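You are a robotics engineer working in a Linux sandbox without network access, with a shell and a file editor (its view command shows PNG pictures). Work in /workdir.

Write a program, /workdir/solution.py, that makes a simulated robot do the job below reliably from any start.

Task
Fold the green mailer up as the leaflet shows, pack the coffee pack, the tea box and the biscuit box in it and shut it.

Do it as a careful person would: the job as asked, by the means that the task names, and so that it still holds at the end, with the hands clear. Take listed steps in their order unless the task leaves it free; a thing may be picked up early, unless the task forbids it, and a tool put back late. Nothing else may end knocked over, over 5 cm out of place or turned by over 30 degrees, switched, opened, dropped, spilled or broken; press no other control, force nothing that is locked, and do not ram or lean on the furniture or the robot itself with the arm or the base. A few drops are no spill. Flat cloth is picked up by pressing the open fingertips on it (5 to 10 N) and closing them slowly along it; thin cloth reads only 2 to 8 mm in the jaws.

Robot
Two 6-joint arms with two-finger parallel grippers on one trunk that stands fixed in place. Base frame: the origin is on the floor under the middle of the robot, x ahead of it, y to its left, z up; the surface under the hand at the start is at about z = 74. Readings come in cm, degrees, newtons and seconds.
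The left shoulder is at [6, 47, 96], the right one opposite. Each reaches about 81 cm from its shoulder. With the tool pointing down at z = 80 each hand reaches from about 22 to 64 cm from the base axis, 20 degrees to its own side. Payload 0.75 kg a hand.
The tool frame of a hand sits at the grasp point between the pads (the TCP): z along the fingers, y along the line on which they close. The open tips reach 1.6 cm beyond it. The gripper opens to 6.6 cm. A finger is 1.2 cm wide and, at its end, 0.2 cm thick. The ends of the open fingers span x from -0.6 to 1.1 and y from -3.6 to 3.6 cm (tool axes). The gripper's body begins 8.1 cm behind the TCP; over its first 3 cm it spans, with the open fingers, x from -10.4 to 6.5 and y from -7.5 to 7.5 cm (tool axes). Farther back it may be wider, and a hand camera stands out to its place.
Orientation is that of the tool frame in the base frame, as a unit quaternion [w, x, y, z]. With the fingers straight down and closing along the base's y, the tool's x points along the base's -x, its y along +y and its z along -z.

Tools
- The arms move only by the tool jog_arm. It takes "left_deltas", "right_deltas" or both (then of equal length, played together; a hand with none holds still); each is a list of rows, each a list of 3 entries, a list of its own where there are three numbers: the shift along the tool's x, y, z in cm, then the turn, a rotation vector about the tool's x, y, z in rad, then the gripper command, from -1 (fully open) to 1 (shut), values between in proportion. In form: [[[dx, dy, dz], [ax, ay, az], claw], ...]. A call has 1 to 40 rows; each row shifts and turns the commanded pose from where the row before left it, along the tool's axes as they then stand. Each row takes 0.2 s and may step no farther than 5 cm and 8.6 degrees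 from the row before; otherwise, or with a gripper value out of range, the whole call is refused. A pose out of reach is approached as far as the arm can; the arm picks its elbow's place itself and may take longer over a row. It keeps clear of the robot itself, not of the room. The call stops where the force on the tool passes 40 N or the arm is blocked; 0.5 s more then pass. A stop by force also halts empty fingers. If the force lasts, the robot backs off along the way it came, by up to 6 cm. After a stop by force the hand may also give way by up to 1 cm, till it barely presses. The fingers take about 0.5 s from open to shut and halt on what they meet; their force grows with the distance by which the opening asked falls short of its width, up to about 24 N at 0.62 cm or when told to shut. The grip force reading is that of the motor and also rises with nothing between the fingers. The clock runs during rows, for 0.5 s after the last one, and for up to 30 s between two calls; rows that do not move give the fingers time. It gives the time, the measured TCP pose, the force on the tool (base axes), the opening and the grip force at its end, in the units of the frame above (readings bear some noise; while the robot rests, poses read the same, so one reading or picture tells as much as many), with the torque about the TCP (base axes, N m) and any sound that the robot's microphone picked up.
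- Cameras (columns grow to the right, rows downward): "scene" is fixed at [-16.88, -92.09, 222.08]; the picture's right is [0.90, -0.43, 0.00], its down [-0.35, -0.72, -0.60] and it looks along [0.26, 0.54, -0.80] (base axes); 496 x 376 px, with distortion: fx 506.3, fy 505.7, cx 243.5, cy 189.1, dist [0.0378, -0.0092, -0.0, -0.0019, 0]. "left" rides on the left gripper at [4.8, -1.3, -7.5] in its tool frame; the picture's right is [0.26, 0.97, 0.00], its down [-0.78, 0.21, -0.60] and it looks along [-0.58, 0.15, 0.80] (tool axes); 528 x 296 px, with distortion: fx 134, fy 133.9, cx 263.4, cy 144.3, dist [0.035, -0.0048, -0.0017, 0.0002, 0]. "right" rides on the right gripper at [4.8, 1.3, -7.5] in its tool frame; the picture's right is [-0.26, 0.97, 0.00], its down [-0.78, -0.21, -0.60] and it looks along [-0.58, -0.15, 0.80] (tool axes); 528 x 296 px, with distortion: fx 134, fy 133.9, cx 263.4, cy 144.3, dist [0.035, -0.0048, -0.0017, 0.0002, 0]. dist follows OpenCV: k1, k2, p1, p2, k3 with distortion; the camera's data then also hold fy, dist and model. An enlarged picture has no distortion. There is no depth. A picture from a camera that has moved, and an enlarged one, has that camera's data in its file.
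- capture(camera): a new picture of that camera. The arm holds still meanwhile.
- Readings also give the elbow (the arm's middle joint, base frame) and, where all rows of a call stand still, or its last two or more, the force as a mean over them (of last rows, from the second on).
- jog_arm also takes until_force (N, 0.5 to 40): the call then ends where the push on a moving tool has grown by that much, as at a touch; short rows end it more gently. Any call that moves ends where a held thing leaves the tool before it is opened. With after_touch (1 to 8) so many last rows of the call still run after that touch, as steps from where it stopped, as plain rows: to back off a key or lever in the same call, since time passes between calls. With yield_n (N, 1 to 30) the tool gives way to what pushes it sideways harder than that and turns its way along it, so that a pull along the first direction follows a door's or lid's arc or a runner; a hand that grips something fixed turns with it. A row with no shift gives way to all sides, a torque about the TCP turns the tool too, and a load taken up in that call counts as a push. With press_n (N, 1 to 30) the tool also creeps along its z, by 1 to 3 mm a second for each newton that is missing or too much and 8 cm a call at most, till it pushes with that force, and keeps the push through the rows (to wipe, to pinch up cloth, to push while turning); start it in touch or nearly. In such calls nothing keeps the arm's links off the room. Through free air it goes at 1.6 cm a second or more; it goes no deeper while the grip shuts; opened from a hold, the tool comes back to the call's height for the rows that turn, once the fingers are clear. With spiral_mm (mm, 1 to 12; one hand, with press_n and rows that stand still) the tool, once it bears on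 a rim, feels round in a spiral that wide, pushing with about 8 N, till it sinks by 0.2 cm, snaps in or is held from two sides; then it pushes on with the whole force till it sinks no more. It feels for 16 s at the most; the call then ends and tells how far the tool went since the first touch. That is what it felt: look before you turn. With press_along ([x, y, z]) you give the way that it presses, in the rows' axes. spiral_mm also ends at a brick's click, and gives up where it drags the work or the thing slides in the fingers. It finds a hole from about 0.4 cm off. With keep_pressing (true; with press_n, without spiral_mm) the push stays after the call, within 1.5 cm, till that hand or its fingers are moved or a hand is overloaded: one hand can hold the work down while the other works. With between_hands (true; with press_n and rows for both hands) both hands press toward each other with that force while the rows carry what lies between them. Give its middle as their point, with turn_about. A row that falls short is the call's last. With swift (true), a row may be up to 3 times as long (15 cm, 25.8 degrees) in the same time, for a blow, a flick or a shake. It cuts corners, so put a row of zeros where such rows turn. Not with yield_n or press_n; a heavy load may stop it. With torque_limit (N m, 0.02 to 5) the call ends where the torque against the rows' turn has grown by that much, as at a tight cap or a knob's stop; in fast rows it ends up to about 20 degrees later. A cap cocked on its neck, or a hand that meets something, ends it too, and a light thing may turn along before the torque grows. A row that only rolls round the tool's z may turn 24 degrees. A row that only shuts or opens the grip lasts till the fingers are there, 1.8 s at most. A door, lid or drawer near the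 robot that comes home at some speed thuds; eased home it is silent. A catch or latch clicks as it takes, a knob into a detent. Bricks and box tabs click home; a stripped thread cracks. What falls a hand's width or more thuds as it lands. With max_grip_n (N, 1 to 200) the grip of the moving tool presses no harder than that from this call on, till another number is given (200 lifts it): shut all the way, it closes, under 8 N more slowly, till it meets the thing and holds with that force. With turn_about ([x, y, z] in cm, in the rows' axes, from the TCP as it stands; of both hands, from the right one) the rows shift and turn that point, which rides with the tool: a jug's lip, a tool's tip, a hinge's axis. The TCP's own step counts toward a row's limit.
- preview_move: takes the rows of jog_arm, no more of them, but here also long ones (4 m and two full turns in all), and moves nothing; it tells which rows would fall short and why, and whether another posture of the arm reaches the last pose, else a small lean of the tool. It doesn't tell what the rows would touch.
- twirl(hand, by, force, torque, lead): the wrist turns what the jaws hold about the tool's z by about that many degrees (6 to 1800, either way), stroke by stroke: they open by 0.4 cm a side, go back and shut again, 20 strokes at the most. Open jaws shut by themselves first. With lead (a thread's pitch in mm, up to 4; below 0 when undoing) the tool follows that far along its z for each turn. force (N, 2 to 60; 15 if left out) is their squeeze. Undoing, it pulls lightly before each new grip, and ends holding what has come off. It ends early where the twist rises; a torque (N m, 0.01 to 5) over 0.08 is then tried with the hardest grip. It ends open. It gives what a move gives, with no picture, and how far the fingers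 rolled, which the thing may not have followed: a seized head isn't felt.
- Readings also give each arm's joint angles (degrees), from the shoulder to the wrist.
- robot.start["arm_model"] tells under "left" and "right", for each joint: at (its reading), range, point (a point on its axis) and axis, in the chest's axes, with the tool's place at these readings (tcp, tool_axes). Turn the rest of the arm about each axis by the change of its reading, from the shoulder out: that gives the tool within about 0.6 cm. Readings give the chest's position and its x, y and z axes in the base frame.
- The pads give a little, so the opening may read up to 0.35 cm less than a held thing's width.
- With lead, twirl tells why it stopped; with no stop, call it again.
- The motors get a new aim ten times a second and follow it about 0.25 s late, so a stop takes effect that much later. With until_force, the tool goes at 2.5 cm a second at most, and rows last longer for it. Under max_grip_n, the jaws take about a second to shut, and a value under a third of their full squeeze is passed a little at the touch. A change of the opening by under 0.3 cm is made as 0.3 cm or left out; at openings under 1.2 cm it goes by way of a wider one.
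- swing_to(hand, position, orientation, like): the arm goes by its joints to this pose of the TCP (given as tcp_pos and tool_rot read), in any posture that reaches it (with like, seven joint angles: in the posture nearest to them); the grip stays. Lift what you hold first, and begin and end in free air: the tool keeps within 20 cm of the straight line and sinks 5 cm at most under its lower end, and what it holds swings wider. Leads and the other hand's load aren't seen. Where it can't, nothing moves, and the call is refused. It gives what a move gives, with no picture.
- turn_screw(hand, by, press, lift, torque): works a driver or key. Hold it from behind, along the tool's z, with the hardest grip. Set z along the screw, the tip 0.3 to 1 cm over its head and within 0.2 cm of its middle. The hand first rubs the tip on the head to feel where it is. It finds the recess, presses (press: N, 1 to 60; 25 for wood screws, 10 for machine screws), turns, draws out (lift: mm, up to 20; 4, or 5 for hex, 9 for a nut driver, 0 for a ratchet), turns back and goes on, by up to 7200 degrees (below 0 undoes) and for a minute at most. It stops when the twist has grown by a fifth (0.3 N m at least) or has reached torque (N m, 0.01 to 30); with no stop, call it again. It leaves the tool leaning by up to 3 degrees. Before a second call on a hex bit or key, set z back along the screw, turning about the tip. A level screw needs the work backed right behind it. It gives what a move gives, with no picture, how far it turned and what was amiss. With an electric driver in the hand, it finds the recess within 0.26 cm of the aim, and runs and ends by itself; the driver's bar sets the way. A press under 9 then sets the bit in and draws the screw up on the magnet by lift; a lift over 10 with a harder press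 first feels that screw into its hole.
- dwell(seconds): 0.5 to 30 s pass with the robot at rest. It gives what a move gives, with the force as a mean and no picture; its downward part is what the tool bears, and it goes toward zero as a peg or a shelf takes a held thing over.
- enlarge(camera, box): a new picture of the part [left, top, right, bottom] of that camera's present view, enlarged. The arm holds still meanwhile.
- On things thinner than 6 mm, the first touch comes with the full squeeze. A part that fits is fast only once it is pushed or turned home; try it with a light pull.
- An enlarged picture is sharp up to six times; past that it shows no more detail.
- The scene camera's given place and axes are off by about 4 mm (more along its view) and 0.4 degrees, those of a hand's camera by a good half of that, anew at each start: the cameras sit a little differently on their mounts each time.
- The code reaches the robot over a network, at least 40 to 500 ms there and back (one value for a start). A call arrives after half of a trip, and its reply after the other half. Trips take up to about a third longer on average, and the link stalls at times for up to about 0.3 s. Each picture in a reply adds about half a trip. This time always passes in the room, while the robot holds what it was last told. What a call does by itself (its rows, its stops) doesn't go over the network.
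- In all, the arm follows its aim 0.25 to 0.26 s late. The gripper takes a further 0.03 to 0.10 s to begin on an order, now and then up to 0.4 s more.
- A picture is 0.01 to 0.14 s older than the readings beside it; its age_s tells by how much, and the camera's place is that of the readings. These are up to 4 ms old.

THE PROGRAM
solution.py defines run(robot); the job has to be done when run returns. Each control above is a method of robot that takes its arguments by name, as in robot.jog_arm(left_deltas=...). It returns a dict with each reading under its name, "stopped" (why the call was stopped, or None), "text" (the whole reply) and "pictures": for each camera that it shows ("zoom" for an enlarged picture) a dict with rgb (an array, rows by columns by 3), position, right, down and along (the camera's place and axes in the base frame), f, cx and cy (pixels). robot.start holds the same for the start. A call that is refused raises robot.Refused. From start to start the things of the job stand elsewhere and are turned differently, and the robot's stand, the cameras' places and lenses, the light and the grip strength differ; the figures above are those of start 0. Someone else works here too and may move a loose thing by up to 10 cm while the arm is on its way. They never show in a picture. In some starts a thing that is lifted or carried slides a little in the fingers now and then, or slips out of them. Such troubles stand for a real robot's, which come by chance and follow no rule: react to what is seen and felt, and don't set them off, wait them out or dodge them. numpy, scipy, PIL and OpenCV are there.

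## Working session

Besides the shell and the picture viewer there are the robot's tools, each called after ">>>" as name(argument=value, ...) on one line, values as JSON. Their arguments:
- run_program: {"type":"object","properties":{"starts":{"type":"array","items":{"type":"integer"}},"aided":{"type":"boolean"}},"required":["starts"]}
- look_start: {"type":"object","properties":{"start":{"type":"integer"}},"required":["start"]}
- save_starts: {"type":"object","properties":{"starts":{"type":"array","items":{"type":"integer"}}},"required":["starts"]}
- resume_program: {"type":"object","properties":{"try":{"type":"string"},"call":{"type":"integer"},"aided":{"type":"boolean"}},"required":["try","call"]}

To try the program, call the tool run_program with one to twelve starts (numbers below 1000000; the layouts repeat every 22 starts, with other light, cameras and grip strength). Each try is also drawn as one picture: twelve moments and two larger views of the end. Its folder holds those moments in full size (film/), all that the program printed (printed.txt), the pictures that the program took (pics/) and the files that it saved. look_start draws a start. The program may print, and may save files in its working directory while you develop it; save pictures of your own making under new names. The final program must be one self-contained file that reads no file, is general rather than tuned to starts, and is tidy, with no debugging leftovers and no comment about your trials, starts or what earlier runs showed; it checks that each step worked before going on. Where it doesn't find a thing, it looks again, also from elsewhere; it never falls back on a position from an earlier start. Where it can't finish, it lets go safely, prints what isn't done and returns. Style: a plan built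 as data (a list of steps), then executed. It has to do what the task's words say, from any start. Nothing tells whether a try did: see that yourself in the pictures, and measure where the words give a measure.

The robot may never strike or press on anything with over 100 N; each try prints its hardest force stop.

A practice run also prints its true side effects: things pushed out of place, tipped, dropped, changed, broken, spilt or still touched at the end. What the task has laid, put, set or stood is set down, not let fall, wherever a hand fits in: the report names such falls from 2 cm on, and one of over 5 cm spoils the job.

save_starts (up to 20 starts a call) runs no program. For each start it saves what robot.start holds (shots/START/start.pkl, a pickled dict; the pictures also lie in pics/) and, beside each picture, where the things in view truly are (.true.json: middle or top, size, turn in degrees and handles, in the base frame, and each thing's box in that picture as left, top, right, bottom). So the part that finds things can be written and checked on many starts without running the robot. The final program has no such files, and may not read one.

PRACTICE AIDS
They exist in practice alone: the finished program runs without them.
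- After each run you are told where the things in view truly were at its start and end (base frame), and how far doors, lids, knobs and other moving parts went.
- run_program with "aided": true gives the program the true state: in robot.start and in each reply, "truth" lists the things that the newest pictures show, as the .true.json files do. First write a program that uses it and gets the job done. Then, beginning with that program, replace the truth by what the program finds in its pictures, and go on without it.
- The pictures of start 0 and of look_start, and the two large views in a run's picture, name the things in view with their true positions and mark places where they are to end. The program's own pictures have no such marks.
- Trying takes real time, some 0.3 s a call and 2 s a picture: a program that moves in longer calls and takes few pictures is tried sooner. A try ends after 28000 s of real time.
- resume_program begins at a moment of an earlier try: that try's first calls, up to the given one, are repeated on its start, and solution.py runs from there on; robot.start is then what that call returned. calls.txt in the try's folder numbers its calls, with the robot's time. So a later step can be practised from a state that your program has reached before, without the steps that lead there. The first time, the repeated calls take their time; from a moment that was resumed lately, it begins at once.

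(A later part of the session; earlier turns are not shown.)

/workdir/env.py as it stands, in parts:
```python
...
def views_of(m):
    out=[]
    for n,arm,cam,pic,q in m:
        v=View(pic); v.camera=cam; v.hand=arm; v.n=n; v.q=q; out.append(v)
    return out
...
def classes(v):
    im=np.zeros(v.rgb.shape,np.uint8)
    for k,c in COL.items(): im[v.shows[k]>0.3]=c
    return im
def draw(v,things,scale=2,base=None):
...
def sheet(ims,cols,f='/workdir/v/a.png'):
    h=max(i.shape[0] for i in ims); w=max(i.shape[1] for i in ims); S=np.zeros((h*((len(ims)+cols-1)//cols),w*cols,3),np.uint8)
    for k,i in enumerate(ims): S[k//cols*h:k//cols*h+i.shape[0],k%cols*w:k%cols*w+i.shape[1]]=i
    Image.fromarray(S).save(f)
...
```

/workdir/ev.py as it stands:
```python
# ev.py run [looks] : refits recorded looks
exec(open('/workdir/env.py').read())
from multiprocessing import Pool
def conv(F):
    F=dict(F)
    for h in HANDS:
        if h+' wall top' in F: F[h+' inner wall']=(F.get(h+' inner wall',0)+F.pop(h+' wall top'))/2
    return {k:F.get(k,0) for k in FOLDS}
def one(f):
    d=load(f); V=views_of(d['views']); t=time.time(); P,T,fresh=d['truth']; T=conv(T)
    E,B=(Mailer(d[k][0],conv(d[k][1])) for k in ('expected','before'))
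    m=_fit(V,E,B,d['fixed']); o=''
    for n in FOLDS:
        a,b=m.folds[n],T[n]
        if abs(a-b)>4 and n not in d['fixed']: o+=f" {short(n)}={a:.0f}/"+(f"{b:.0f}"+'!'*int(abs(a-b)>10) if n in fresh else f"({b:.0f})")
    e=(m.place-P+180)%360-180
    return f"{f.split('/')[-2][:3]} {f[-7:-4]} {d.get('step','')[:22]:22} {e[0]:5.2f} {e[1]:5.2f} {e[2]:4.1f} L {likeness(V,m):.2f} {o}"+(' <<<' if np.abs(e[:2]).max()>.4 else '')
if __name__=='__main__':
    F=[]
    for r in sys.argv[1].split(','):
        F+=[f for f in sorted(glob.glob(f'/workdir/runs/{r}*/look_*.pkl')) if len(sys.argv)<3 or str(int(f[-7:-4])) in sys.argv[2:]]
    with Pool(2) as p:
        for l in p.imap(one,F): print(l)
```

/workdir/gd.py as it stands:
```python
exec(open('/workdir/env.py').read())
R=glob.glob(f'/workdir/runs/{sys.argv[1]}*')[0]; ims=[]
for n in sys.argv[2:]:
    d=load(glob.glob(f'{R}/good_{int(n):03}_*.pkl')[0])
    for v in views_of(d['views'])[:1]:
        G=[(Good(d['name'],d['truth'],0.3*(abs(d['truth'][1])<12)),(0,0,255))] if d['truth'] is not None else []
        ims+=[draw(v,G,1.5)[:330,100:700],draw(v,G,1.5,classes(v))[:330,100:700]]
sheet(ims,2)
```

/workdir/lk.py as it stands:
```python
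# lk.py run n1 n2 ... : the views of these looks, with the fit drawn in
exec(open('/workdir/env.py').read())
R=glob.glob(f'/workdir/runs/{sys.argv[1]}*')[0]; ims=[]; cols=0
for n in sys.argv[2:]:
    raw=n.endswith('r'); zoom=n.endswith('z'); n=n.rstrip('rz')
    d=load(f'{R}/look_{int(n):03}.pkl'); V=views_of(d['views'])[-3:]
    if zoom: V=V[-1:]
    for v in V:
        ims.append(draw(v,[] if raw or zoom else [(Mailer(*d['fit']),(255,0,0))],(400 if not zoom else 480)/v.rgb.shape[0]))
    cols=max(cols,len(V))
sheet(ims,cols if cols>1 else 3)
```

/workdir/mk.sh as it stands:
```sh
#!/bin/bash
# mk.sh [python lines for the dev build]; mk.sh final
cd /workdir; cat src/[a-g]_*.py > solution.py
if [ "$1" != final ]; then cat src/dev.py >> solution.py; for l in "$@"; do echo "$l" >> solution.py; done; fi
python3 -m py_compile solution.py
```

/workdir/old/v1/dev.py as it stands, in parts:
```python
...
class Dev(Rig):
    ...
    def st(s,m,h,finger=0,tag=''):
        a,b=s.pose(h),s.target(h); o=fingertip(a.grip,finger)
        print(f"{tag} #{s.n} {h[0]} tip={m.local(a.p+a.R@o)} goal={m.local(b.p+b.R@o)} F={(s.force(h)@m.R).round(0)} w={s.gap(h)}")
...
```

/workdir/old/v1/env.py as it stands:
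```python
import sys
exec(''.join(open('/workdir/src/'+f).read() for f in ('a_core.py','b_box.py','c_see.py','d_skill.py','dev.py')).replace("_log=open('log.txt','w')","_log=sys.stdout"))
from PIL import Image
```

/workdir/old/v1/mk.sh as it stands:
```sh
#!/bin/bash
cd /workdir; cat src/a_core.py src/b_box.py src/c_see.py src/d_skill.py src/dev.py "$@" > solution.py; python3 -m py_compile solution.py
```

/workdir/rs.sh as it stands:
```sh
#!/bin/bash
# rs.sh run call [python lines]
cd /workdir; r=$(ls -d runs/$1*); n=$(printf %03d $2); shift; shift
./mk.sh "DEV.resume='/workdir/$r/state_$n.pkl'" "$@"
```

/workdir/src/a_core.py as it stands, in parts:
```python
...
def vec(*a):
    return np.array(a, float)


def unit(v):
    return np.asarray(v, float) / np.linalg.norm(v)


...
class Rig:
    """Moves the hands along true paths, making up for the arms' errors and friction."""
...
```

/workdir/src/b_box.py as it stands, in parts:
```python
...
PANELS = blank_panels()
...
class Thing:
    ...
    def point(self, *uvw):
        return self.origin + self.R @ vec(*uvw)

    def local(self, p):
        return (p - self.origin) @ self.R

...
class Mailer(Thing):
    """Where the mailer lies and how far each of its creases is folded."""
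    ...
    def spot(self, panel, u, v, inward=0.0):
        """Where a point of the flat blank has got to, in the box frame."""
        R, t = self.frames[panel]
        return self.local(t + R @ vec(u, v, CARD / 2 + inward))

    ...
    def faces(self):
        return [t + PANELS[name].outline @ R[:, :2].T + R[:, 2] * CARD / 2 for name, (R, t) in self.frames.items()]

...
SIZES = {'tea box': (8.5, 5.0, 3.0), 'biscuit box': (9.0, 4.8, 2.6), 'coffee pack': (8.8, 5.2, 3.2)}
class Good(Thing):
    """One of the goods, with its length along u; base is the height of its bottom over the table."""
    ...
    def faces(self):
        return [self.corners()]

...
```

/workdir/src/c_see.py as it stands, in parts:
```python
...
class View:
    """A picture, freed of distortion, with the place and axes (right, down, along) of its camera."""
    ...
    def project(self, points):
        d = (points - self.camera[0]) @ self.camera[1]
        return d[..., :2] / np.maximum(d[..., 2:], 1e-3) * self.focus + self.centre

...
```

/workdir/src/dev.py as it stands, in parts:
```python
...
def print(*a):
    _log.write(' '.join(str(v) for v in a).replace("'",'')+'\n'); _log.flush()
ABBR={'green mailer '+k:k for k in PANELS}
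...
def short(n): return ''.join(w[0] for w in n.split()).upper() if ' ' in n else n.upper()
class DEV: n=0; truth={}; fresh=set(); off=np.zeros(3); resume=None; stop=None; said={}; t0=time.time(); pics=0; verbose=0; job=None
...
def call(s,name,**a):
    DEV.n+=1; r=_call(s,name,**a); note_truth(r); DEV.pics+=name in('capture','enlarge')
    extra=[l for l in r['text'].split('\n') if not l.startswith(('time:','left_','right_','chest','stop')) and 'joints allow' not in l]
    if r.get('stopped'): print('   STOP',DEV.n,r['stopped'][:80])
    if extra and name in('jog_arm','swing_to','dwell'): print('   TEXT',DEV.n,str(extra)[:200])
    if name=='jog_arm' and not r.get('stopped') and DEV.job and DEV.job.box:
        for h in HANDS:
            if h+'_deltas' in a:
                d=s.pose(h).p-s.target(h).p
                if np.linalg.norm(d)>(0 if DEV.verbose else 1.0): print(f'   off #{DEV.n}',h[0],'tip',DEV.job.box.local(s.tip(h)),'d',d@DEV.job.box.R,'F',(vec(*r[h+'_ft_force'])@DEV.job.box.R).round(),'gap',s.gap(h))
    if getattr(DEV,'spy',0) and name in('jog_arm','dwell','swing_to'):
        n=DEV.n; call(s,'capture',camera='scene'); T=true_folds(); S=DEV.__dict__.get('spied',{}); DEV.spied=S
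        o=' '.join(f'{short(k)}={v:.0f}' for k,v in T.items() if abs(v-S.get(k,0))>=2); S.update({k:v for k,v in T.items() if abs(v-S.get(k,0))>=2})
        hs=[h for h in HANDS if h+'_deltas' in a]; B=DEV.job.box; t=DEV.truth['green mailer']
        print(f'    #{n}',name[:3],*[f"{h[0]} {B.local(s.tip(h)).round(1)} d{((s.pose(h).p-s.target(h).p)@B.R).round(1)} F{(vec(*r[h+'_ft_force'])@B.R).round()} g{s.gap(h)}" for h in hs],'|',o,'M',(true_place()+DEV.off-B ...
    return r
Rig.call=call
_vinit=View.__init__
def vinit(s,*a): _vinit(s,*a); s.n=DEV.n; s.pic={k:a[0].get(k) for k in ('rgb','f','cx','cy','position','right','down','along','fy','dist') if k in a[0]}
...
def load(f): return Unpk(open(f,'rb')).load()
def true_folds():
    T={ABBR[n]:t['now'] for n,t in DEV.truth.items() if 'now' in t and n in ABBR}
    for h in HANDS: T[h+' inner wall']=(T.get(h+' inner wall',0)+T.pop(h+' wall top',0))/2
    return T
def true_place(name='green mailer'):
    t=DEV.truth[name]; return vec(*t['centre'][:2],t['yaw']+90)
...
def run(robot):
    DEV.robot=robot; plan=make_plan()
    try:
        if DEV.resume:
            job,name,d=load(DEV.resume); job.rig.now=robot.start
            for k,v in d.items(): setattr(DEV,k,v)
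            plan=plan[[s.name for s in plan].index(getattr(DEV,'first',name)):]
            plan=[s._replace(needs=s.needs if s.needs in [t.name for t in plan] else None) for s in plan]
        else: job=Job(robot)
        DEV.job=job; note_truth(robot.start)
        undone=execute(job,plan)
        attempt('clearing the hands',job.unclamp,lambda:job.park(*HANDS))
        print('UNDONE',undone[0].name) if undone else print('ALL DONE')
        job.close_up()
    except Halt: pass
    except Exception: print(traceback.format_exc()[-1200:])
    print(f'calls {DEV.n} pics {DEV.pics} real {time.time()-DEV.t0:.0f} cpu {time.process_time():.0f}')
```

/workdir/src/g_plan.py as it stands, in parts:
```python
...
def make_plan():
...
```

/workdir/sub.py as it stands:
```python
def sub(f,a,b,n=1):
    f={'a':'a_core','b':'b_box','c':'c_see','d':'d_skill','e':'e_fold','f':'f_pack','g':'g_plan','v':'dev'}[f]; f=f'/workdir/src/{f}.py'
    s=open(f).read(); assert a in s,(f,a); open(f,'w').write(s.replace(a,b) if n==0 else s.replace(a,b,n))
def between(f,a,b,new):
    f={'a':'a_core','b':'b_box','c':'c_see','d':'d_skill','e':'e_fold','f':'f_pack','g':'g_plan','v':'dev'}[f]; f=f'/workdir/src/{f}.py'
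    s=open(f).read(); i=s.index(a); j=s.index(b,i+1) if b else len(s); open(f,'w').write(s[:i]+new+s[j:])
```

View /workdir/runs/064_start5/film.png

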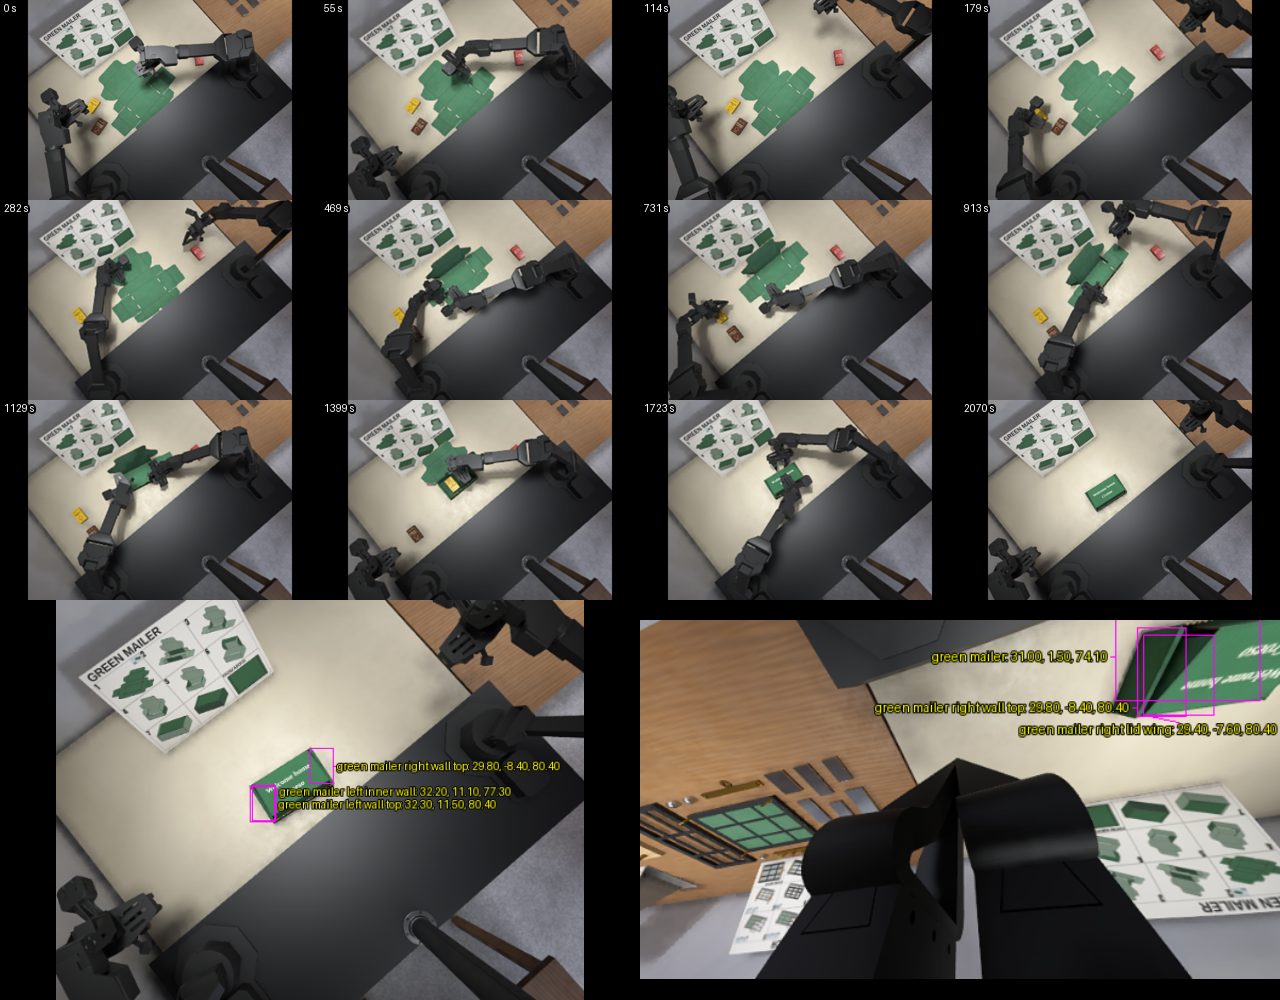

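```bash
cd /workdir && cut -c1-200 runs/064_start0/log.txt | head -70; echo; cut -c1-200 runs/064_start1/log.txt
```

```text
[0] find the blank and the goods  t=0
   cal [ 30.   0. -10.] [ 29.95   0.88 -10.16] off [ 0.05 -0.02 -0.16] [0.96 0.99 0.99 1.  ] [array([-0.03,  0.3 , -0.03, -0.2 ,  0.25, -1.74]), array([-0.05, -0.16,  0.22,  0.39, -0.65, -3.91])]
   good #45 tea 5 [41.4 31.2 40. ] 0.92 err [0.1  0.42 3.16] 
   good #45 bis 5 None None  
   good #50 bis 3 None None  
   good #55 bis 3 [ 28.7 -34.4  90. ] 0.95 err [ 0.01  0.37 -2.84] 
   good #55 cof 5 [ 11.  -88.5 139.4] 0.73 err [ -14.15 -118.04  -63.44] 
[55] set the tea box aside  t=119
   good #60 tea 2 [41.4 31.  36. ] 0.97 err [ 0.1   0.17 -0.84] 
   good #62 tea 1 [41.4 30.9 36.6] 0.97 err [ 0.1   0.08 -0.24] 
   good #73 tea 2 [42.  39.1  1.5] 0.96 err [0.05 0.18 0.66] 
[73] set the biscuit box aside  t=150
   good #78 bis 2 [ 28.6 -34.8  94. ] 0.99 err [-0.05  0.03  1.16] 
   good #80 bis 1 [ 28.6 -34.8  93.4] 0.99 err [-0.05  0.03  0.56] 
   good #91 bis 2 [ 30.  -39.1 180. ] 1.0 err [0.05 0.06 0.16] 
[91] set the coffee pack aside  t=182
   good #95 cof 3 [  8.2 -83.  149.4] 0.71 err [ -17.   -112.58  -53.44] SIDE
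   good #99 cof 2 None None  
   good #103 cof 3 [  8.8 -80.  130. ] 0.68 err [ -16.3  -109.58  -72.84] 
   good #106 cof 3 [ 11.1 -71.  130. ] 0.65 err [ -14.09 -100.58  -72.84] 
   good #109 cof 3 [ 10.7 -72.4 140. ] 0.65 err [ -14.49 -101.98  -62.84] 
set the coffee pack aside: the coffee pack keeps moving
   look #118 [ 30.    0.9 -10.2]  err [ 0.01 -0.   -0.01] [1.0, 1.0, 1.0, 1.0, 1.0] 
[118] set the coffee pack aside  t=222
   good #123 cof 3 [  8.  -83.7 142. ] 0.71 err [ -17.1  -113.32  -60.84] SIDE
   good #127 cof 2 None None  
   good #131 cof 3 [ 10.6 -73.8 135.5] 0.66 err [ -14.55 -103.38  -67.34] 
   good #134 cof 3 [  8. -84. 144.] 0.71 err [ -17.15 -113.58  -58.84] SIDE
   good #138 cof 2 None None  
   good #142 cof 3 [ 10.7 -72.5 136. ] 0.66 err [ -14.49 -102.04  -66.84] 
set the coffee pack aside: the coffee pack keeps moving
   look #151 [ 30.    0.9 -10.2]  err [ 0.02 -0.   -0.01] [1.0, 1.0, 1.0, 1.0, 1.0] 
[151] set the coffee pack aside  t=277
   good #156 cof 3 [ 11. -70. 130.] 0.67 err [-14.15 -99.58 -72.84] 
   good #159 cof 3 [  8.  -85.  143.4] 0.72 err [ -17.15 -114.58  -59.44] SIDE
   good #163 cof 2 None None  
   good #167 cof 3 [ 11.6 -69.8 140. ] 0.65 err [-13.55 -99.34 -62.84] 
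   good #170 cof 3 [  7.8 -84.1 138.5] 0.72 err [ -17.3  -113.64  -64.34] SIDE
set the coffee pack aside: the coffee pack keeps moving
   look #179 [ 30.    0.9 -10.2]  err [ 0.01 -0.01 -0.02] [1.0, 1.0, 1.0, 1.0, 1.0] 
[179] set the coffee pack aside  t=318
   good #184 cof 2 None None  
   good #188 cof 3 [  8.  -84.7 139.4] 0.72 err [ -17.15 -114.24  -63.44] SIDE
   good #192 cof 2 None None  
   good #196 cof 3 [ 10.6 -73.1 140. ] 0.66 err [ -14.55 -102.64  -62.84] 
   good #199 cof 3 [  7.6 -85.  140. ] 0.73 err [ -17.55 -114.58  -62.84] SIDE
   good #203 cof 2 None None  
   good #207 cof 3 [ 11.9 -68.  130. ] 0.67 err [-13.21 -97.58 -72.84] 
set the coffee pack aside: the coffee pack keeps moving
   look #216 [ 30.    0.9 -10.2]  err [ 0.02 -0.01 -0.  ] [1.0, 1.0, 1.0, 1.0, 1.0] 
[216] set the coffee pack aside  t=383
   good #221 cof 3 [  8.6 -82.7 146. ] 0.71 err [ -16.55 -112.32  -56.84] SIDE
   good #225 cof 2 None None  
   good #229 cof 3 [  8.1 -82.  150. ] 0.7 err [ -17.   -111.58  -52.84] SIDE
   good #233 cof 2 None None  
   good #237 cof 3 [  9.  -81.1 140. ] 0.68 err [ -16.15 -110.64  -62.84] 
   good #240 cof 3 [ 11.7 -69.  139.4] 0.67 err [-13.45 -98.58 -63.44] 
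set the coffee pack aside: the coffee pack keeps moving
   look #249 [ 30.    0.9 -10.2]  err [ 0.02 -0.01 -0.01] [1.0, 1.0, 1.0, 1.0, 1.0] 
[249] set the coffee pack aside  t=437
   good #254 cof 3 [ 11.9 -68.9 139.4] 0.67 err [-13.21 -98.52 -63.44] 
   good #257 cof 3 [  7.8 -85.2 140. ] 0.73 err [ -17.3  -114.79  -62.84] SIDE
   good #261 cof 2 None None  
   good #265 cof 3 [ 12.  -69.  139.4] 0.66 err [-13.15 -98.58 -63.44] 
   good #268 cof 3 [ 11.6 -69.8 139.4] 0.65 err [-13.55 -99.38 -63.44] 
set the coffee pack aside: the coffee pack keeps moving
   look #277 [ 30.    0.9 -10.2]  err [ 0.02 -0.01 -0.01] [1.0, 1.0, 1.0, 1.0, 1.0] 
UNDONE set the coffee pack aside
calls 280 pics 161 real 391 cpu 89

[0] find the blank and the goods  t=0
   cal [ 36.  -2. -20.] [ 34.69  -2.14 -21.07] off [-0.01  0.06 -0.07] [0.98 0.98 0.99 0.99] [array([-0.6 ,  0.06, -0.15,  1.51,  0.63, -0.89]), array([-0.22,  0.38,  0.17,  1.18, -0.67, -2.44])]
   good #45 tea 5 [ 49.   26.2 158.5] 0.94 err [ 0.07  0.19 -0.43] 
   good #45 bis 5 [ 29.6 -36.   74. ] 0.68 err [ 0.11 -0.16  1.07] 
   good #45 cof 5 [42.5 43.4 79.4] 0.86 err [0.07 0.45 5.47] 
[45] set the tea box aside  t=78
   good #50 tea 2 [ 48.9  26.  339.4] 0.98 err [-0.02 -0.    0.47] 
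   good #52 tea 1 [ 48.8  25.9 338.2] 0.94 err [-0.11 -0.06 -0.73] 
   good #63 tea 2 [30.1 39.3  0. ] 0.94 err [-0.03 -0.02  1.07] 
[63] set the biscuit box aside  t=136
   good #68 bis 2 [ 29.6 -35.8  74. ] 0.98 err [ 0.11 -0.01  1.07] 
   good #70 bis 1 [ 29.7 -35.8  72.8] 1.0 err [ 0.17 -0.01 -0.13] 
   good #81 bis 2 [ 30.1 -39.1   0. ] 0.89 err [ 0.23 -0.05  1.07] 
[81] lay the blank straight  t=166
   look #97 [31.  -2.  -0.8]  err [ 0.08 -0.05  0.23] [1.0, 0.99, 1.0, 1.0, 1.0] 
[97] lift the right wing  t=194
   off #107 r tip [18.78 -9.29  3.37] d [-1.01  2.03  0.62] F [-0. -0. -3.] gap 6.6
   off #108 r tip [18.57 -8.51  4.96] d [-1.21  1.46 -0.26] F [-1. -1. -5.] gap 6.6
   look #119 [31.2 -2.2 -0.1]  err [ 0.02 -0.07 -0.07] [1.0, 0.99, 1.0, 0.99, 1.0] 
[119] lift the right wing  t=236
   off #129 r tip [ 19.5  -10.16   3.35] d [-0.31  1.17  0.61] F [ 0. -4. -3.] gap 6.6
   off #130 r tip [18.72 -8.72  4.56] d [-1.05  1.25 -0.67] F [-0. -2. -5.] gap 6.6
   look #141 [31.4 -2.4  0.7]  err [ 0.09 -0.04 -0.23] [1.0, 0.99, 1.0, 1.0, 0.99]  RW=25
[141] raise the back wall  t=279
   look #174 [30.8 -2.3 -0.5]  err [ 0.06 -0.06  0.55] [0.98, 0.98, 0.98, 0.98, 0.96]  BW=94/(154) LBE=-7/-27! RBE=-28
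[174] push the blank outward  t=382
   look #190 [43.2 -2.1  0.8]  err [ 0.04 -0.01 -0.15] [0.99, 0.99, 0.99, 0.99, 0.98] 
[190] lift the front wall  t=412
   off #197 l tip [-1.35  9.37  0.59] d [-0.83 -0.62  0.22] F [15. -5. 31.] gap 6.6
   off #201 r tip [-5.43  5.75  4.42] d [ 3.04 -1.71 -0.32] F [-0. -2. -4.] gap 6.6
   look #212 [43.6 -1.4  0.6]  err [ 0.01 -0.07  0.67] [1.0, 0.98, 0.99, 0.99, 0.98]  FW=4 BW=84
[212] lift the front wall  t=466
   STOP 220 stopped in row 4 (left hand): the force on the tool passed its limit at 48 N (th
   off #222 r tip [-8.5   7.    2.05] d [ 0.87 -0.49 -0.05] F [-13.   1.  -5.] gap 6.6
   off #223 r tip [-8.3   7.    2.73] d [ 0.93 -0.49 -0.25] F [-13.  -3.  -5.] gap 6.6
   off #224 r tip [-7.2   6.75  4.5 ] d [ 1.29 -0.74 -0.23] F [-9. -2. -2.] gap 6.6
   look #237 [44.6 -1.7  1.5]  err [-0.   -0.02  0.55] [1.0, 0.98, 0.99, 0.99, 0.99]  FW=15
[237] raise the front wall  t=525
   off #243 r tip [-1.67  3.56  4.45] d [-0.83  0.73  0.29] F [-9. -8.  3.] gap 3.32
   route #246 left 3 2.8 1.4 2.5 [32. 19. 85. 15. 67. 29.]
   look #255 [44.8 -1.8  1.8]  err [ 0.01 -0.04 -0.17] [1.0, 0.98, 0.99, 0.99, 0.98]  FW=78
[255] fold the right back ear in  t=586
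   look #267 [41.6 -1.6 11.7]  err [ 0.04  0.01 -0.25] [0.99, 0.98, 0.98]  FW=92/90
   look #276 [41.6 -1.7 11.8]  err [-0.01 -0.02 -0.08] [0.99, 0.99, 0.98]  BW=77 RBE=88
[276] fold the right front ear in  t=648
   look #285 [41.6 -1.6 11.8]  err [ 0.03 -0.01 -0.1 ] [0.99, 0.99, 0.98]  RFE=96/90
[285] fold the left back ear in  t=685
   look #300 [ 41.8  -2.5 -11.6]  err [0.01 0.04 0.48] [0.99, 0.98, 0.94]  LBE=-24/(-22) RFE=96/90
   look #309 [ 41.8  -2.5 -11.7]  err [0.01 0.04 0.34] [0.99, 0.99, 0.94]  LBE=91 RFE=96/90
[309] fold the left front ear in  t=748
   look #318 [ 41.8  -2.6 -11.8]  err [ 0.02 -0.01  0.25] [0.99, 0.99, 0.94]  LFE=96/92 RFE=96/90
[318] curl the left side  t=784
   look #334 [ 41.9  -2.8 -13.1]  err [ 0.03 -0.04 -0.05] [0.99, 0.98, 0.94]  LOW=51/(50) LIW=34 RFE=95/90
[334] roll and lock the left side  t=825
   off #337 l tip [-1.77  9.28  2.81] d [ 0.5  -0.35  1.2 ] F [ 5. -4.  4.] gap 2.23
   off #338 l tip [-1.76  9.68  2.86] d [ 0.5  -0.3   1.25] F [ 7. -7.  3.] gap 1.33
   off #339 l tip [-1.9   9.95  2.69] d [ 0.37 -0.04  1.09] F [ 2. -2.  0.] gap 0.99
   look #353 [ 41.9  -2.6 -12.5]  err [-0.02  0.05  0.61] [0.99, 0.98, 0.93]  BW=84 LIW=49/51 RFE=95/90
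[353] roll and lock the left side  t=872
   look #372 [ 41.8  -2.5 -12.1]  err [-0.01  0.02  0.  ] [0.99, 0.98, 0.93] 
[372] roll and lock the left side  t=918
   look #391 [ 41.7  -2.4 -11.7]  err [0.03 0.11 0.4 ] [0.99, 0.98, 0.92] 
[391] roll and lock the left side  t=964
   look #410 [ 41.8  -2.6 -12.2]  err [-0.02  0.07 -0.17] [0.99, 0.98, 0.93] 
[410] roll and lock the left side  t=1010
   look #429 [ 41.8  -2.6 -12.4]  err [-0.11  0.14  0.65] [0.99, 0.98, 0.92] 
[429] roll and lock the left side  t=1055
   look #448 [ 41.8  -2.7 -12.8]  err [-0.05  0.07  0.29] [0.99, 0.98, 0.93] 
UNDONE roll and lock the left side
calls 454 pics 125 real 1106 cpu 191
```

```bash
cd /workdir && sed -i "s#glob.glob(f'/workdir/runs/{sys.argv\[1\]}\*')\[0\]#glob.glob(f'/workdir/runs/{sys.argv[1]}'+('' if '_' in sys.argv[1] else '*'))[0]#" lk.py gd.py && sed -i "s#f'/workdir/runs/{r}\*/look_\*.pkl'#f'/workdir/runs/{r}'+('' if '_' in r else '*')+'/look_*.pkl'#" ev.py && sed -i 's#r=$(ls -d runs/$1\*)#r=$(ls -d runs/$1 2>/dev/null || ls -d runs/$1*)#' rs.sh && cat > lz.py <<'E'
# lz.py run n [scale]: all views of a look, cropped to the mailer
exec(open('/workdir/env.py').read())
R=glob.glob(f'/workdir/runs/{sys.argv[1]}'+('' if '_' in sys.argv[1] else '*'))[0]; ims=[]
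for n in sys.argv[2:]:
    raw=n.endswith('r'); n=n.rstrip('r')
    d=load(f'{R}/look_{int(n):03}.pkl'); M=Mailer(*d['fit'])
    for v in views_of(d['views']):
        px=v.project(np.vstack(M.faces())); lo=np.clip(px.min(0)-6,0,None); hi=np.minimum(px.max(0)+6,v.rgb.shape[1::-1])
        s=min(420/(hi-lo)[0],330/(hi-lo)[1]); v.rgb=255*(v.rgb/255).clip(0,1)**0.7
        im=draw(v,[] if raw else [(M,(255,0,0))],s); ims.append(im[int(lo[1]*s):int(hi[1]*s),int(lo[0]*s):int(hi[0]*s)])
sheet(ims,3)
E
python3 lz.py 064_start5 845r
```

```text
(no output)
```

View /workdir/v/a.png

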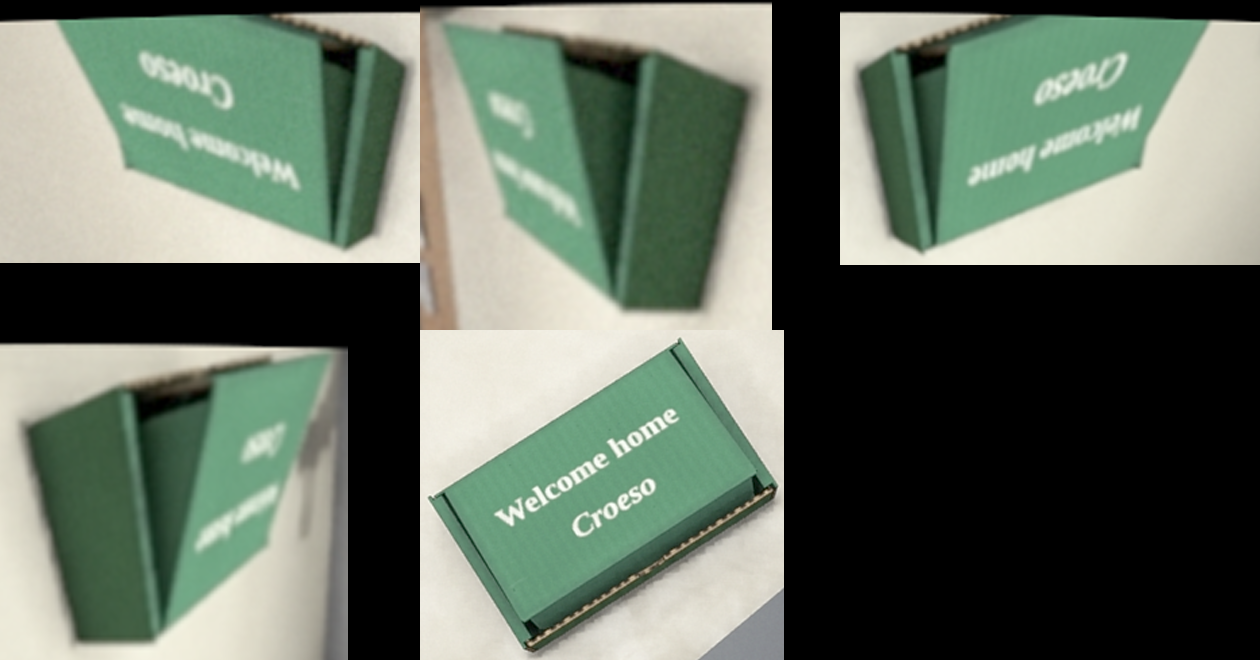

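```bash
cd /workdir && cat > st.py <<'E'
# st.py run n... : truth of the goods in the true box frame at saved states
exec(open('/workdir/env.py').read())
R=glob.glob(f'/workdir/runs/{sys.argv[1]}'+('' if '_' in sys.argv[1] else '*'))[0]
for n in sys.argv[2:]:
    job,name,d=load(f'{R}/state_{int(n):03}.pkl'); DEV.truth=d['truth']; B=Mailer(true_place())
    print(n,name,true_place(),{short(k):round(v) for k,v in true_folds().items()})
    for g in SIZES:
        t=DEV.truth[g]; print('   ',g,B.local(vec(*t['centre'])),t['yaw']+90-B.place[2],t.get('size'),t['tilt'])
E
python3 st.py 064_start5 639 672 701 717 734 751 766; python3 - <<'E'
exec(open('/workdir/env.py').read())
for lid in (62,69,75,80,90):
    M=Mailer((0,0,0),{'back wall':90,'lid':lid,'left wing':88.5,'flap':103})
    print(lid,[M.spot('left wing',*p).round(1).tolist() for p in PANELS['left wing'].outline[4:8]],M.spot('flap',30.05,0).round(1))
E
ls runs/064_start5 | head -5; ls runs/064_start5/pics | tail -8; grep -n "" runs/064_start5/calls.txt | sed -n 750,757p | cut -c1-200
```

```text
639 crease the flap [40.   0.8  0. ] {'ROW': 90, 'RBE': 90, 'RIW': 90, 'RFE': 90, 'BW': 89, 'RW': 23, 'FW': 90, 'LBE': 90, 'LID': -28, 'LIW': 90, 'LOW': 90, 'LFE': 90, 'LW': 0, 'FLAP': 0}
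    tea box [0.5 6.6 1.8] 178.0 [5.0, 8.5, 3.0] 0
    biscuit box [ 0.4 -6.2  1.6] 181.0 [4.8, 9.0, 2.6] 0
    coffee pack [0.6 0.5 1.9] 182.0 [5.2, 8.8, 3.2] 0
672 fold the wings in [40.   0.7  0. ] {'ROW': 90, 'RBE': 90, 'RIW': 90, 'RFE': 90, 'BW': 90, 'RW': 23, 'FW': 90, 'LBE': 90, 'LID': -25, 'LIW': 90, 'LOW': 90, 'LFE': 90, 'LW': -3, 'FLAP': 54}
    tea box [0.6 6.7 1.8] 178.0 [5.0, 8.5, 3.0] 0
    biscuit box [ 0.4 -6.1  1.6] 181.0 [4.8, 9.0, 2.6] 0
    coffee pack [0.6 0.6 1.9] 181.0 [5.2, 8.8, 3.2] 0
701 draw the box near [51.3  0.6  0. ] {'ROW': 90, 'RBE': 90, 'RIW': 90, 'RFE': 90, 'BW': 90, 'RW': 87, 'FW': 90, 'LBE': 90, 'LID': 39, 'LIW': 90, 'LOW': 90, 'LFE': 90, 'LW': 87, 'FLAP': 54}
    tea box [0.5 6.7 1.8] 179.0 [5.0, 8.5, 3.0] 0
    biscuit box [ 0.4 -6.1  1.6] 181.0 [4.8, 9.0, 2.6] 0
    coffee pack [0.6 0.5 1.9] 182.0 [5.2, 8.8, 3.2] 0
717 tuck the flap in [37.3 -2.5 -6. ] {'ROW': 90, 'RBE': 90, 'RIW': 90, 'RFE': 90, 'BW': 90, 'RW': 87, 'FW': 90, 'LBE': 90, 'LID': 38, 'LIW': 90, 'LOW': 90, 'LFE': 90, 'LW': 87, 'FLAP': 54}
    tea box [0.5  6.69 1.8 ] 179.0 [5.0, 8.5, 3.0] 0
    biscuit box [ 0.45 -6.19  1.6 ] 181.0 [4.8, 9.0, 2.6] 0
    coffee pack [0.64 0.57 1.9 ] 182.0 [5.2, 8.8, 3.2] 0
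734 tuck the flap in [36.  -1.7 -9. ] {'ROW': 90, 'RBE': 90, 'RIW': 90, 'RFE': 90, 'BW': 91, 'RW': 88, 'FW': 90, 'LBE': 90, 'LID': 51, 'LIW': 90, 'LOW': 90, 'LFE': 90, 'LW': 88, 'FLAP': 66}
    tea box [0.56 6.67 1.8 ] 179.0 [5.0, 8.5, 3.0] 0
    biscuit box [ 0.48 -6.2   1.6 ] 181.0 [4.8, 9.0, 2.6] 0
    coffee pack [0.63 0.5  1.9 ] 182.0 [5.2, 8.8, 3.2] 0
751 press the lid shut [ 34.9  -1.2 -11. ] {'ROW': 90, 'RBE': 90, 'RIW': 90, 'RFE': 90, 'BW': 91, 'RW': 88, 'FW': 90, 'LBE': 90, 'LID': 62, 'LIW': 90, 'LOW': 90, 'LFE': 90, 'LW': 88, 'FLAP': 104}
    tea box [0.51 6.82 1.8 ] 178.0 [5.0, 8.5, 3.0] 0
    biscuit box [ 0.38 -6.14  1.6 ] 180.0 [4.8, 9.0, 2.6] 0
    coffee pack [0.61 0.53 1.9 ] 181.0 [5.2, 8.8, 3.2] 0
766 press the lid shut [33.9 -0.8 -9. ] {'ROW': 90, 'RBE': 90, 'RIW': 90, 'RFE': 90, 'BW': 91, 'RW': 88, 'FW': 89, 'LBE': 90, 'LID': 68, 'LIW': 90, 'LOW': 90, 'LFE': 90, 'LW': 88, 'FLAP': 103}
    tea box [0.65 6.78 1.8 ] 178.0 [5.0, 8.5, 3.0] 0
    biscuit box [ 0.48 -6.2   1.6 ] 181.0 [4.8, 9.0, 2.6] 0
    coffee pack [0.73 0.52 1.9 ] 181.0 [5.2, 8.8, 3.2] 0
62 [[2.5, 9.3, 4.6], [0.8, 9.3, 4.3], [-1.0, 9.3, 4.2], [-4.7, 9.3, 6.1]] [-5.9  0.   6.6]
69 [[2.7, 9.3, 4.1], [1.1, 9.3, 3.7], [-0.7, 9.3, 3.3], [-4.6, 9.3, 4.8]] [-5.8  0.   5.2]
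75 [[3.0, 9.3, 3.8], [1.5, 9.3, 3.2], [-0.3, 9.3, 2.6], [-4.3, 9.3, 3.7]] [-5.6  0.   3.9]
80 [[3.2, 9.3, 3.5], [1.8, 9.3, 2.8], [0.0, 9.3, 2.1], [-4.1, 9.3, 2.8]] [-5.3  0.   2.9]
90 [[3.8, 9.3, 3.1], [2.5, 9.3, 2.1], [0.9, 9.3, 1.1], [-3.3, 9.3, 1.1]] [-4.6  0.   1. ]
calls.txt
film
film.png
good_045_bis.pkl
good_045_tea.pkl
906_right.json
906_right.png
908_right.json
908_right.png
909_zoom.json
909_zoom.png
912_zoom.json
912_zoom.png
750:750 1775.3 s capture
751:751 1775.4 s enlarge
752:752 1783.6 s jog_arm
753:753 1790.1 s jog_arm
754:754 1790.2 s capture
755:755 1794.5 s jog_arm
756:756 1810.2 s dwell
757:757 1812.8 s jog_arm
```

```bash
cd /workdir && python3 - <<'E'
from sub import *
# dev: several resumes in one build, split moves
sub('v',"""        if DEV.resume:
            job,name,d=load(DEV.resume); job.rig.now=robot.start
""","""        if DEV.resume:
            def when(f):
                n=int(f[-7:-4]); return float([l for l in open(os.path.dirname(f)+'/calls.txt') if l.split()[0]==str(n)][0].split()[1])
            f,opts=min(DEV.resume,key=lambda r:abs(when(r[0])-robot.start['time'])); exec(opts,globals()); plan=make_plan(); print('from',f[-28:])
            job,name,d=load(f); job.rig.now=robot.start
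""")
sub('v',"n=DEV.n; call(s,'capture',camera='scene'); T=true_folds();","n=DEV.n; call(s,'capture',camera='scene'); [call(s,'capture',camera=h) for h in getattr(DEV,'eyes',())]; T={ABBR[k]:t['now'] for k,t in DEV.truth.items() if 'now' in t and k in ABBR};")
sub('v',"_vinit=View.__init__","""_move=Rig.move
def move(s,paths,*a,**k):
    paths={h:[w] if isinstance(w,Pose) else list(w) for h,w in paths.items()}
    if not(getattr(DEV,'spy',0) and getattr(DEV,'split',0)): return _move(s,paths,*a,**k)
    for i in range(max(map(len,paths.values()))): _move(s,{h:w[min(i,len(w)-1)] for h,w in paths.items()},*a,**k)
Rig.move=move
_vinit=View.__init__""")
sub('v',"if np.linalg.norm(d)>(0 if DEV.verbose else 1.0):","if np.linalg.norm(d)>(0 if DEV.verbose else 1.0) and not getattr(DEV,'spy',0):")
E
cat > rs.sh <<'E'
#!/bin/bash
# rs.sh "run call python" "run call python" ...
cd /workdir; L="DEV.resume=[]"
for a in "$@"; do read r n rest <<< "$a"; L="$L; DEV.resume.append(('/workdir/runs/$r/state_$(printf %03d $n).pkl',\"\"\"$rest \"\"\"))"; done
./mk.sh "$L"
E
head -3 runs/064_start1/calls.txt; cat > cf.py <<'E'
exec(open('/workdir/env.py').read())
d=load(sys.argv[1]); ims=[]
for v in views_of(d['views']): ims+=[draw(v,[],0.8),draw(v,[],0.8,classes(v))]
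sheet(ims,4)
E
python3 cf.py runs/064_start0/good_055_cof.pkl
```

```text
1 2.8 s swing_to
2 4.5 s swing_to
3 6.0 s jog_arm
```

View /workdir/v/a.png

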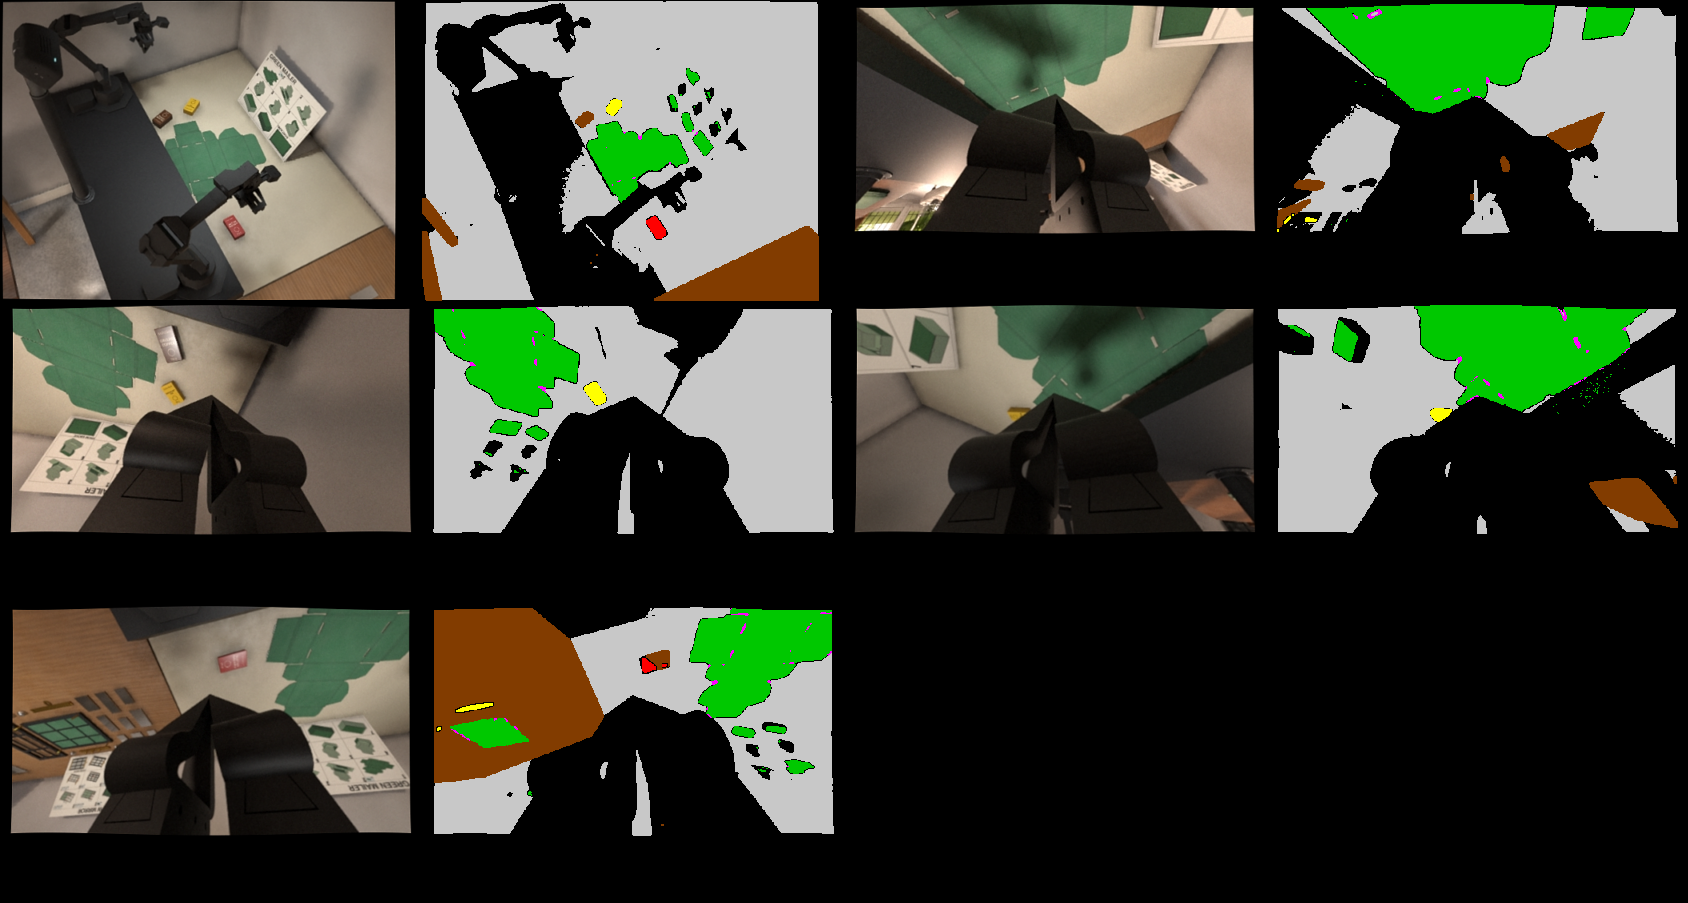

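```bash
cd /workdir && cat > t1.py <<'E'
exec(open('/workdir/env.py').read())
rows=[]
for f in sorted(glob.glob('runs/064*/good_*.pkl')):
    d=load(f)
    if 'start0' in f and int(f[-11:-8])>110: continue
    base=0.3*(abs(d['truth'][1])<12); g=Good(d['name'],d['truth'],base)
    for v in views_of(d['views']):
        top=g.point(0,0,g.size[2]); ray=unit(top-v.camera[0]); h=unit(ray+v.camera[1][:,2])
        px=v.project(np.array([g.point(a,b,g.size[2]) for a in np.linspace(-3.5,3.5,9) for b in np.linspace(-2,2,5)]))
        if (px<2).any() or (px>np.array(v.rgb.shape[1::-1])-2).any() or ray@v.camera[1][:,2]<0.3: continue
        c,r=np.int32(px).T; ok=v.shows[d['name']][r,c].mean(); pale=v.shows['bare'][r,c].mean()
        if ok+pale<0.3: continue
        rows.append((np.degrees(np.arccos(-h[2])),np.degrees(np.arccos(-ray[2])),ok,pale,f[8:15],d['name'][:3],v.hand,(top-v.camera[0]).round(),top[:2].round()))
for r in sorted(rows,key=lambda r:r[1]):
    if r[2]<0.9: print(f'{r[0]:.0f} {r[1]:.0f} ok {r[2]:.2f} bare {r[3]:.2f}',*r[4:])
print([ (round(r[0]),round(r[1])) for r in sorted(rows,key=lambda r:r[1]) if r[2]>=0.9])
# table edge
d=load('runs/064_start0/good_055_cof.pkl'); v=views_of(d['views'])[0]
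r,c=np.nonzero(v.shows['coffee pack']); rays=np.c_[(np.c_[c,r]-v.centre)/v.focus,np.ones(len(c))]@v.camera[1].T; P=v.camera[0]+rays*((74-v.camera[0][2])/rays[:,2:])
P=P[(P[:,1]<-40)&(P[:,0]>15)]; print(P.min(0),P.max(0))
E
python3 t1.py
```

```text
11 4 ok 0.22 bare 0.64 _start5 tea right [ -0.   1. -20.] [41.  7.]
18 8 ok 0.22 bare 0.44 _start5 cof left [ -3.  -1. -20.] [41.  1.]
18 9 ok 0.56 bare 0.22 _start5 bis right [ -3.   1. -19.] [41. -3.]
18 10 ok 0.56 bare 0.40 _start5 tea left [ -3.  -1. -19.] [41.  4.]
24 12 ok 0.36 bare 0.04 _start5 bis right [  8.   4. -39.] [ 28. -37.]
24 12 ok 0.36 bare 0.02 _start5 bis right [  8.   3. -39.] [ 28. -37.]
25 15 ok 0.44 bare 0.00 _start1 bis right [  9.   5. -39.] [ 29. -36.]
25 15 ok 0.44 bare 0.00 _start0 bis right [  8.   6. -39.] [ 29. -35.]
25 15 ok 0.38 bare 0.00 _start0 bis right [  8.   6. -38.] [ 29. -35.]
22 18 ok 0.00 bare 1.00 _start0 cof left [  5. -11. -38.] [25. 30.]
22 18 ok 0.00 bare 0.93 _start0 cof left [  5. -11. -38.] [25. 30.]
22 18 ok 0.00 bare 0.91 _start0 cof left [  5. -11. -38.] [25. 30.]
22 18 ok 0.00 bare 0.93 _start0 cof left [  5. -11. -38.] [25. 30.]
23 18 ok 0.00 bare 1.00 _start0 cof left [  5. -11. -38.] [25. 30.]
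19 26 ok 0.64 bare 0.27 _start5 cof left [  3.  -8. -18.] [32. 39.]
20 26 ok 0.56 bare 0.02 _start5 bis right [  3.   8. -17.] [ 31. -39.]
25 30 ok 0.84 bare 0.00 _start5 cof left [  2.  10. -18.] [32. 39.]
28 31 ok 0.87 bare 0.00 _start5 bis right [  9.   4. -16.] [ 28. -37.]
31 31 ok 0.78 bare 0.00 _start1 bis right [  4. -10. -18.] [ 30. -39.]
32 32 ok 0.84 bare 0.00 _start5 bis right [  5. -10. -18.] [ 31. -39.]
27 32 ok 0.62 bare 0.00 _start5 bis right [  3. -10. -17.] [ 31. -39.]
33 35 ok 0.87 bare 0.00 _start5 bis right [ -1. -11. -16.] [ 28. -37.]
47 53 ok 0.64 bare 0.00 _start5 tea right [  6.  35. -26.] [46. 30.]
50 53 ok 0.76 bare 0.00 _start0 tea right [  1.  35. -26.] [41. 31.]
[(20, 12), (20, 13), (21, 16), (9, 18), (28, 20), (29, 20), (29, 21), (12, 21), (28, 21), (29, 21), (29, 21), (29, 22), (29, 22), (14, 23), (14, 23), (14, 23), (26, 25), (26, 26), (26, 26), (26, 26), (19, 26), (31, 27), (31, 27), (31, 27), (27, 27), (27, 27), (27, 27), (27, 29), (27, 29), (27, 29), (39, 30), (27, 30), (27, 30), (28, 30), (26, 31), (32, 31), (33, 32), (32, 32), (32, 32), (32, 32), (33, 33), (32, 34), (33, 34), (33, 35), (36, 36), (37, 37), (38, 40), (39, 40), (39, 42), (39, 42), (39, 42), (39, 42), (39, 42), (40, 43), (47, 51), (52, 56), (54, 60), (43, 62)]
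[ 15.01 -84.37  74.  ] [ 85.13 -58.19  74.  ]
```

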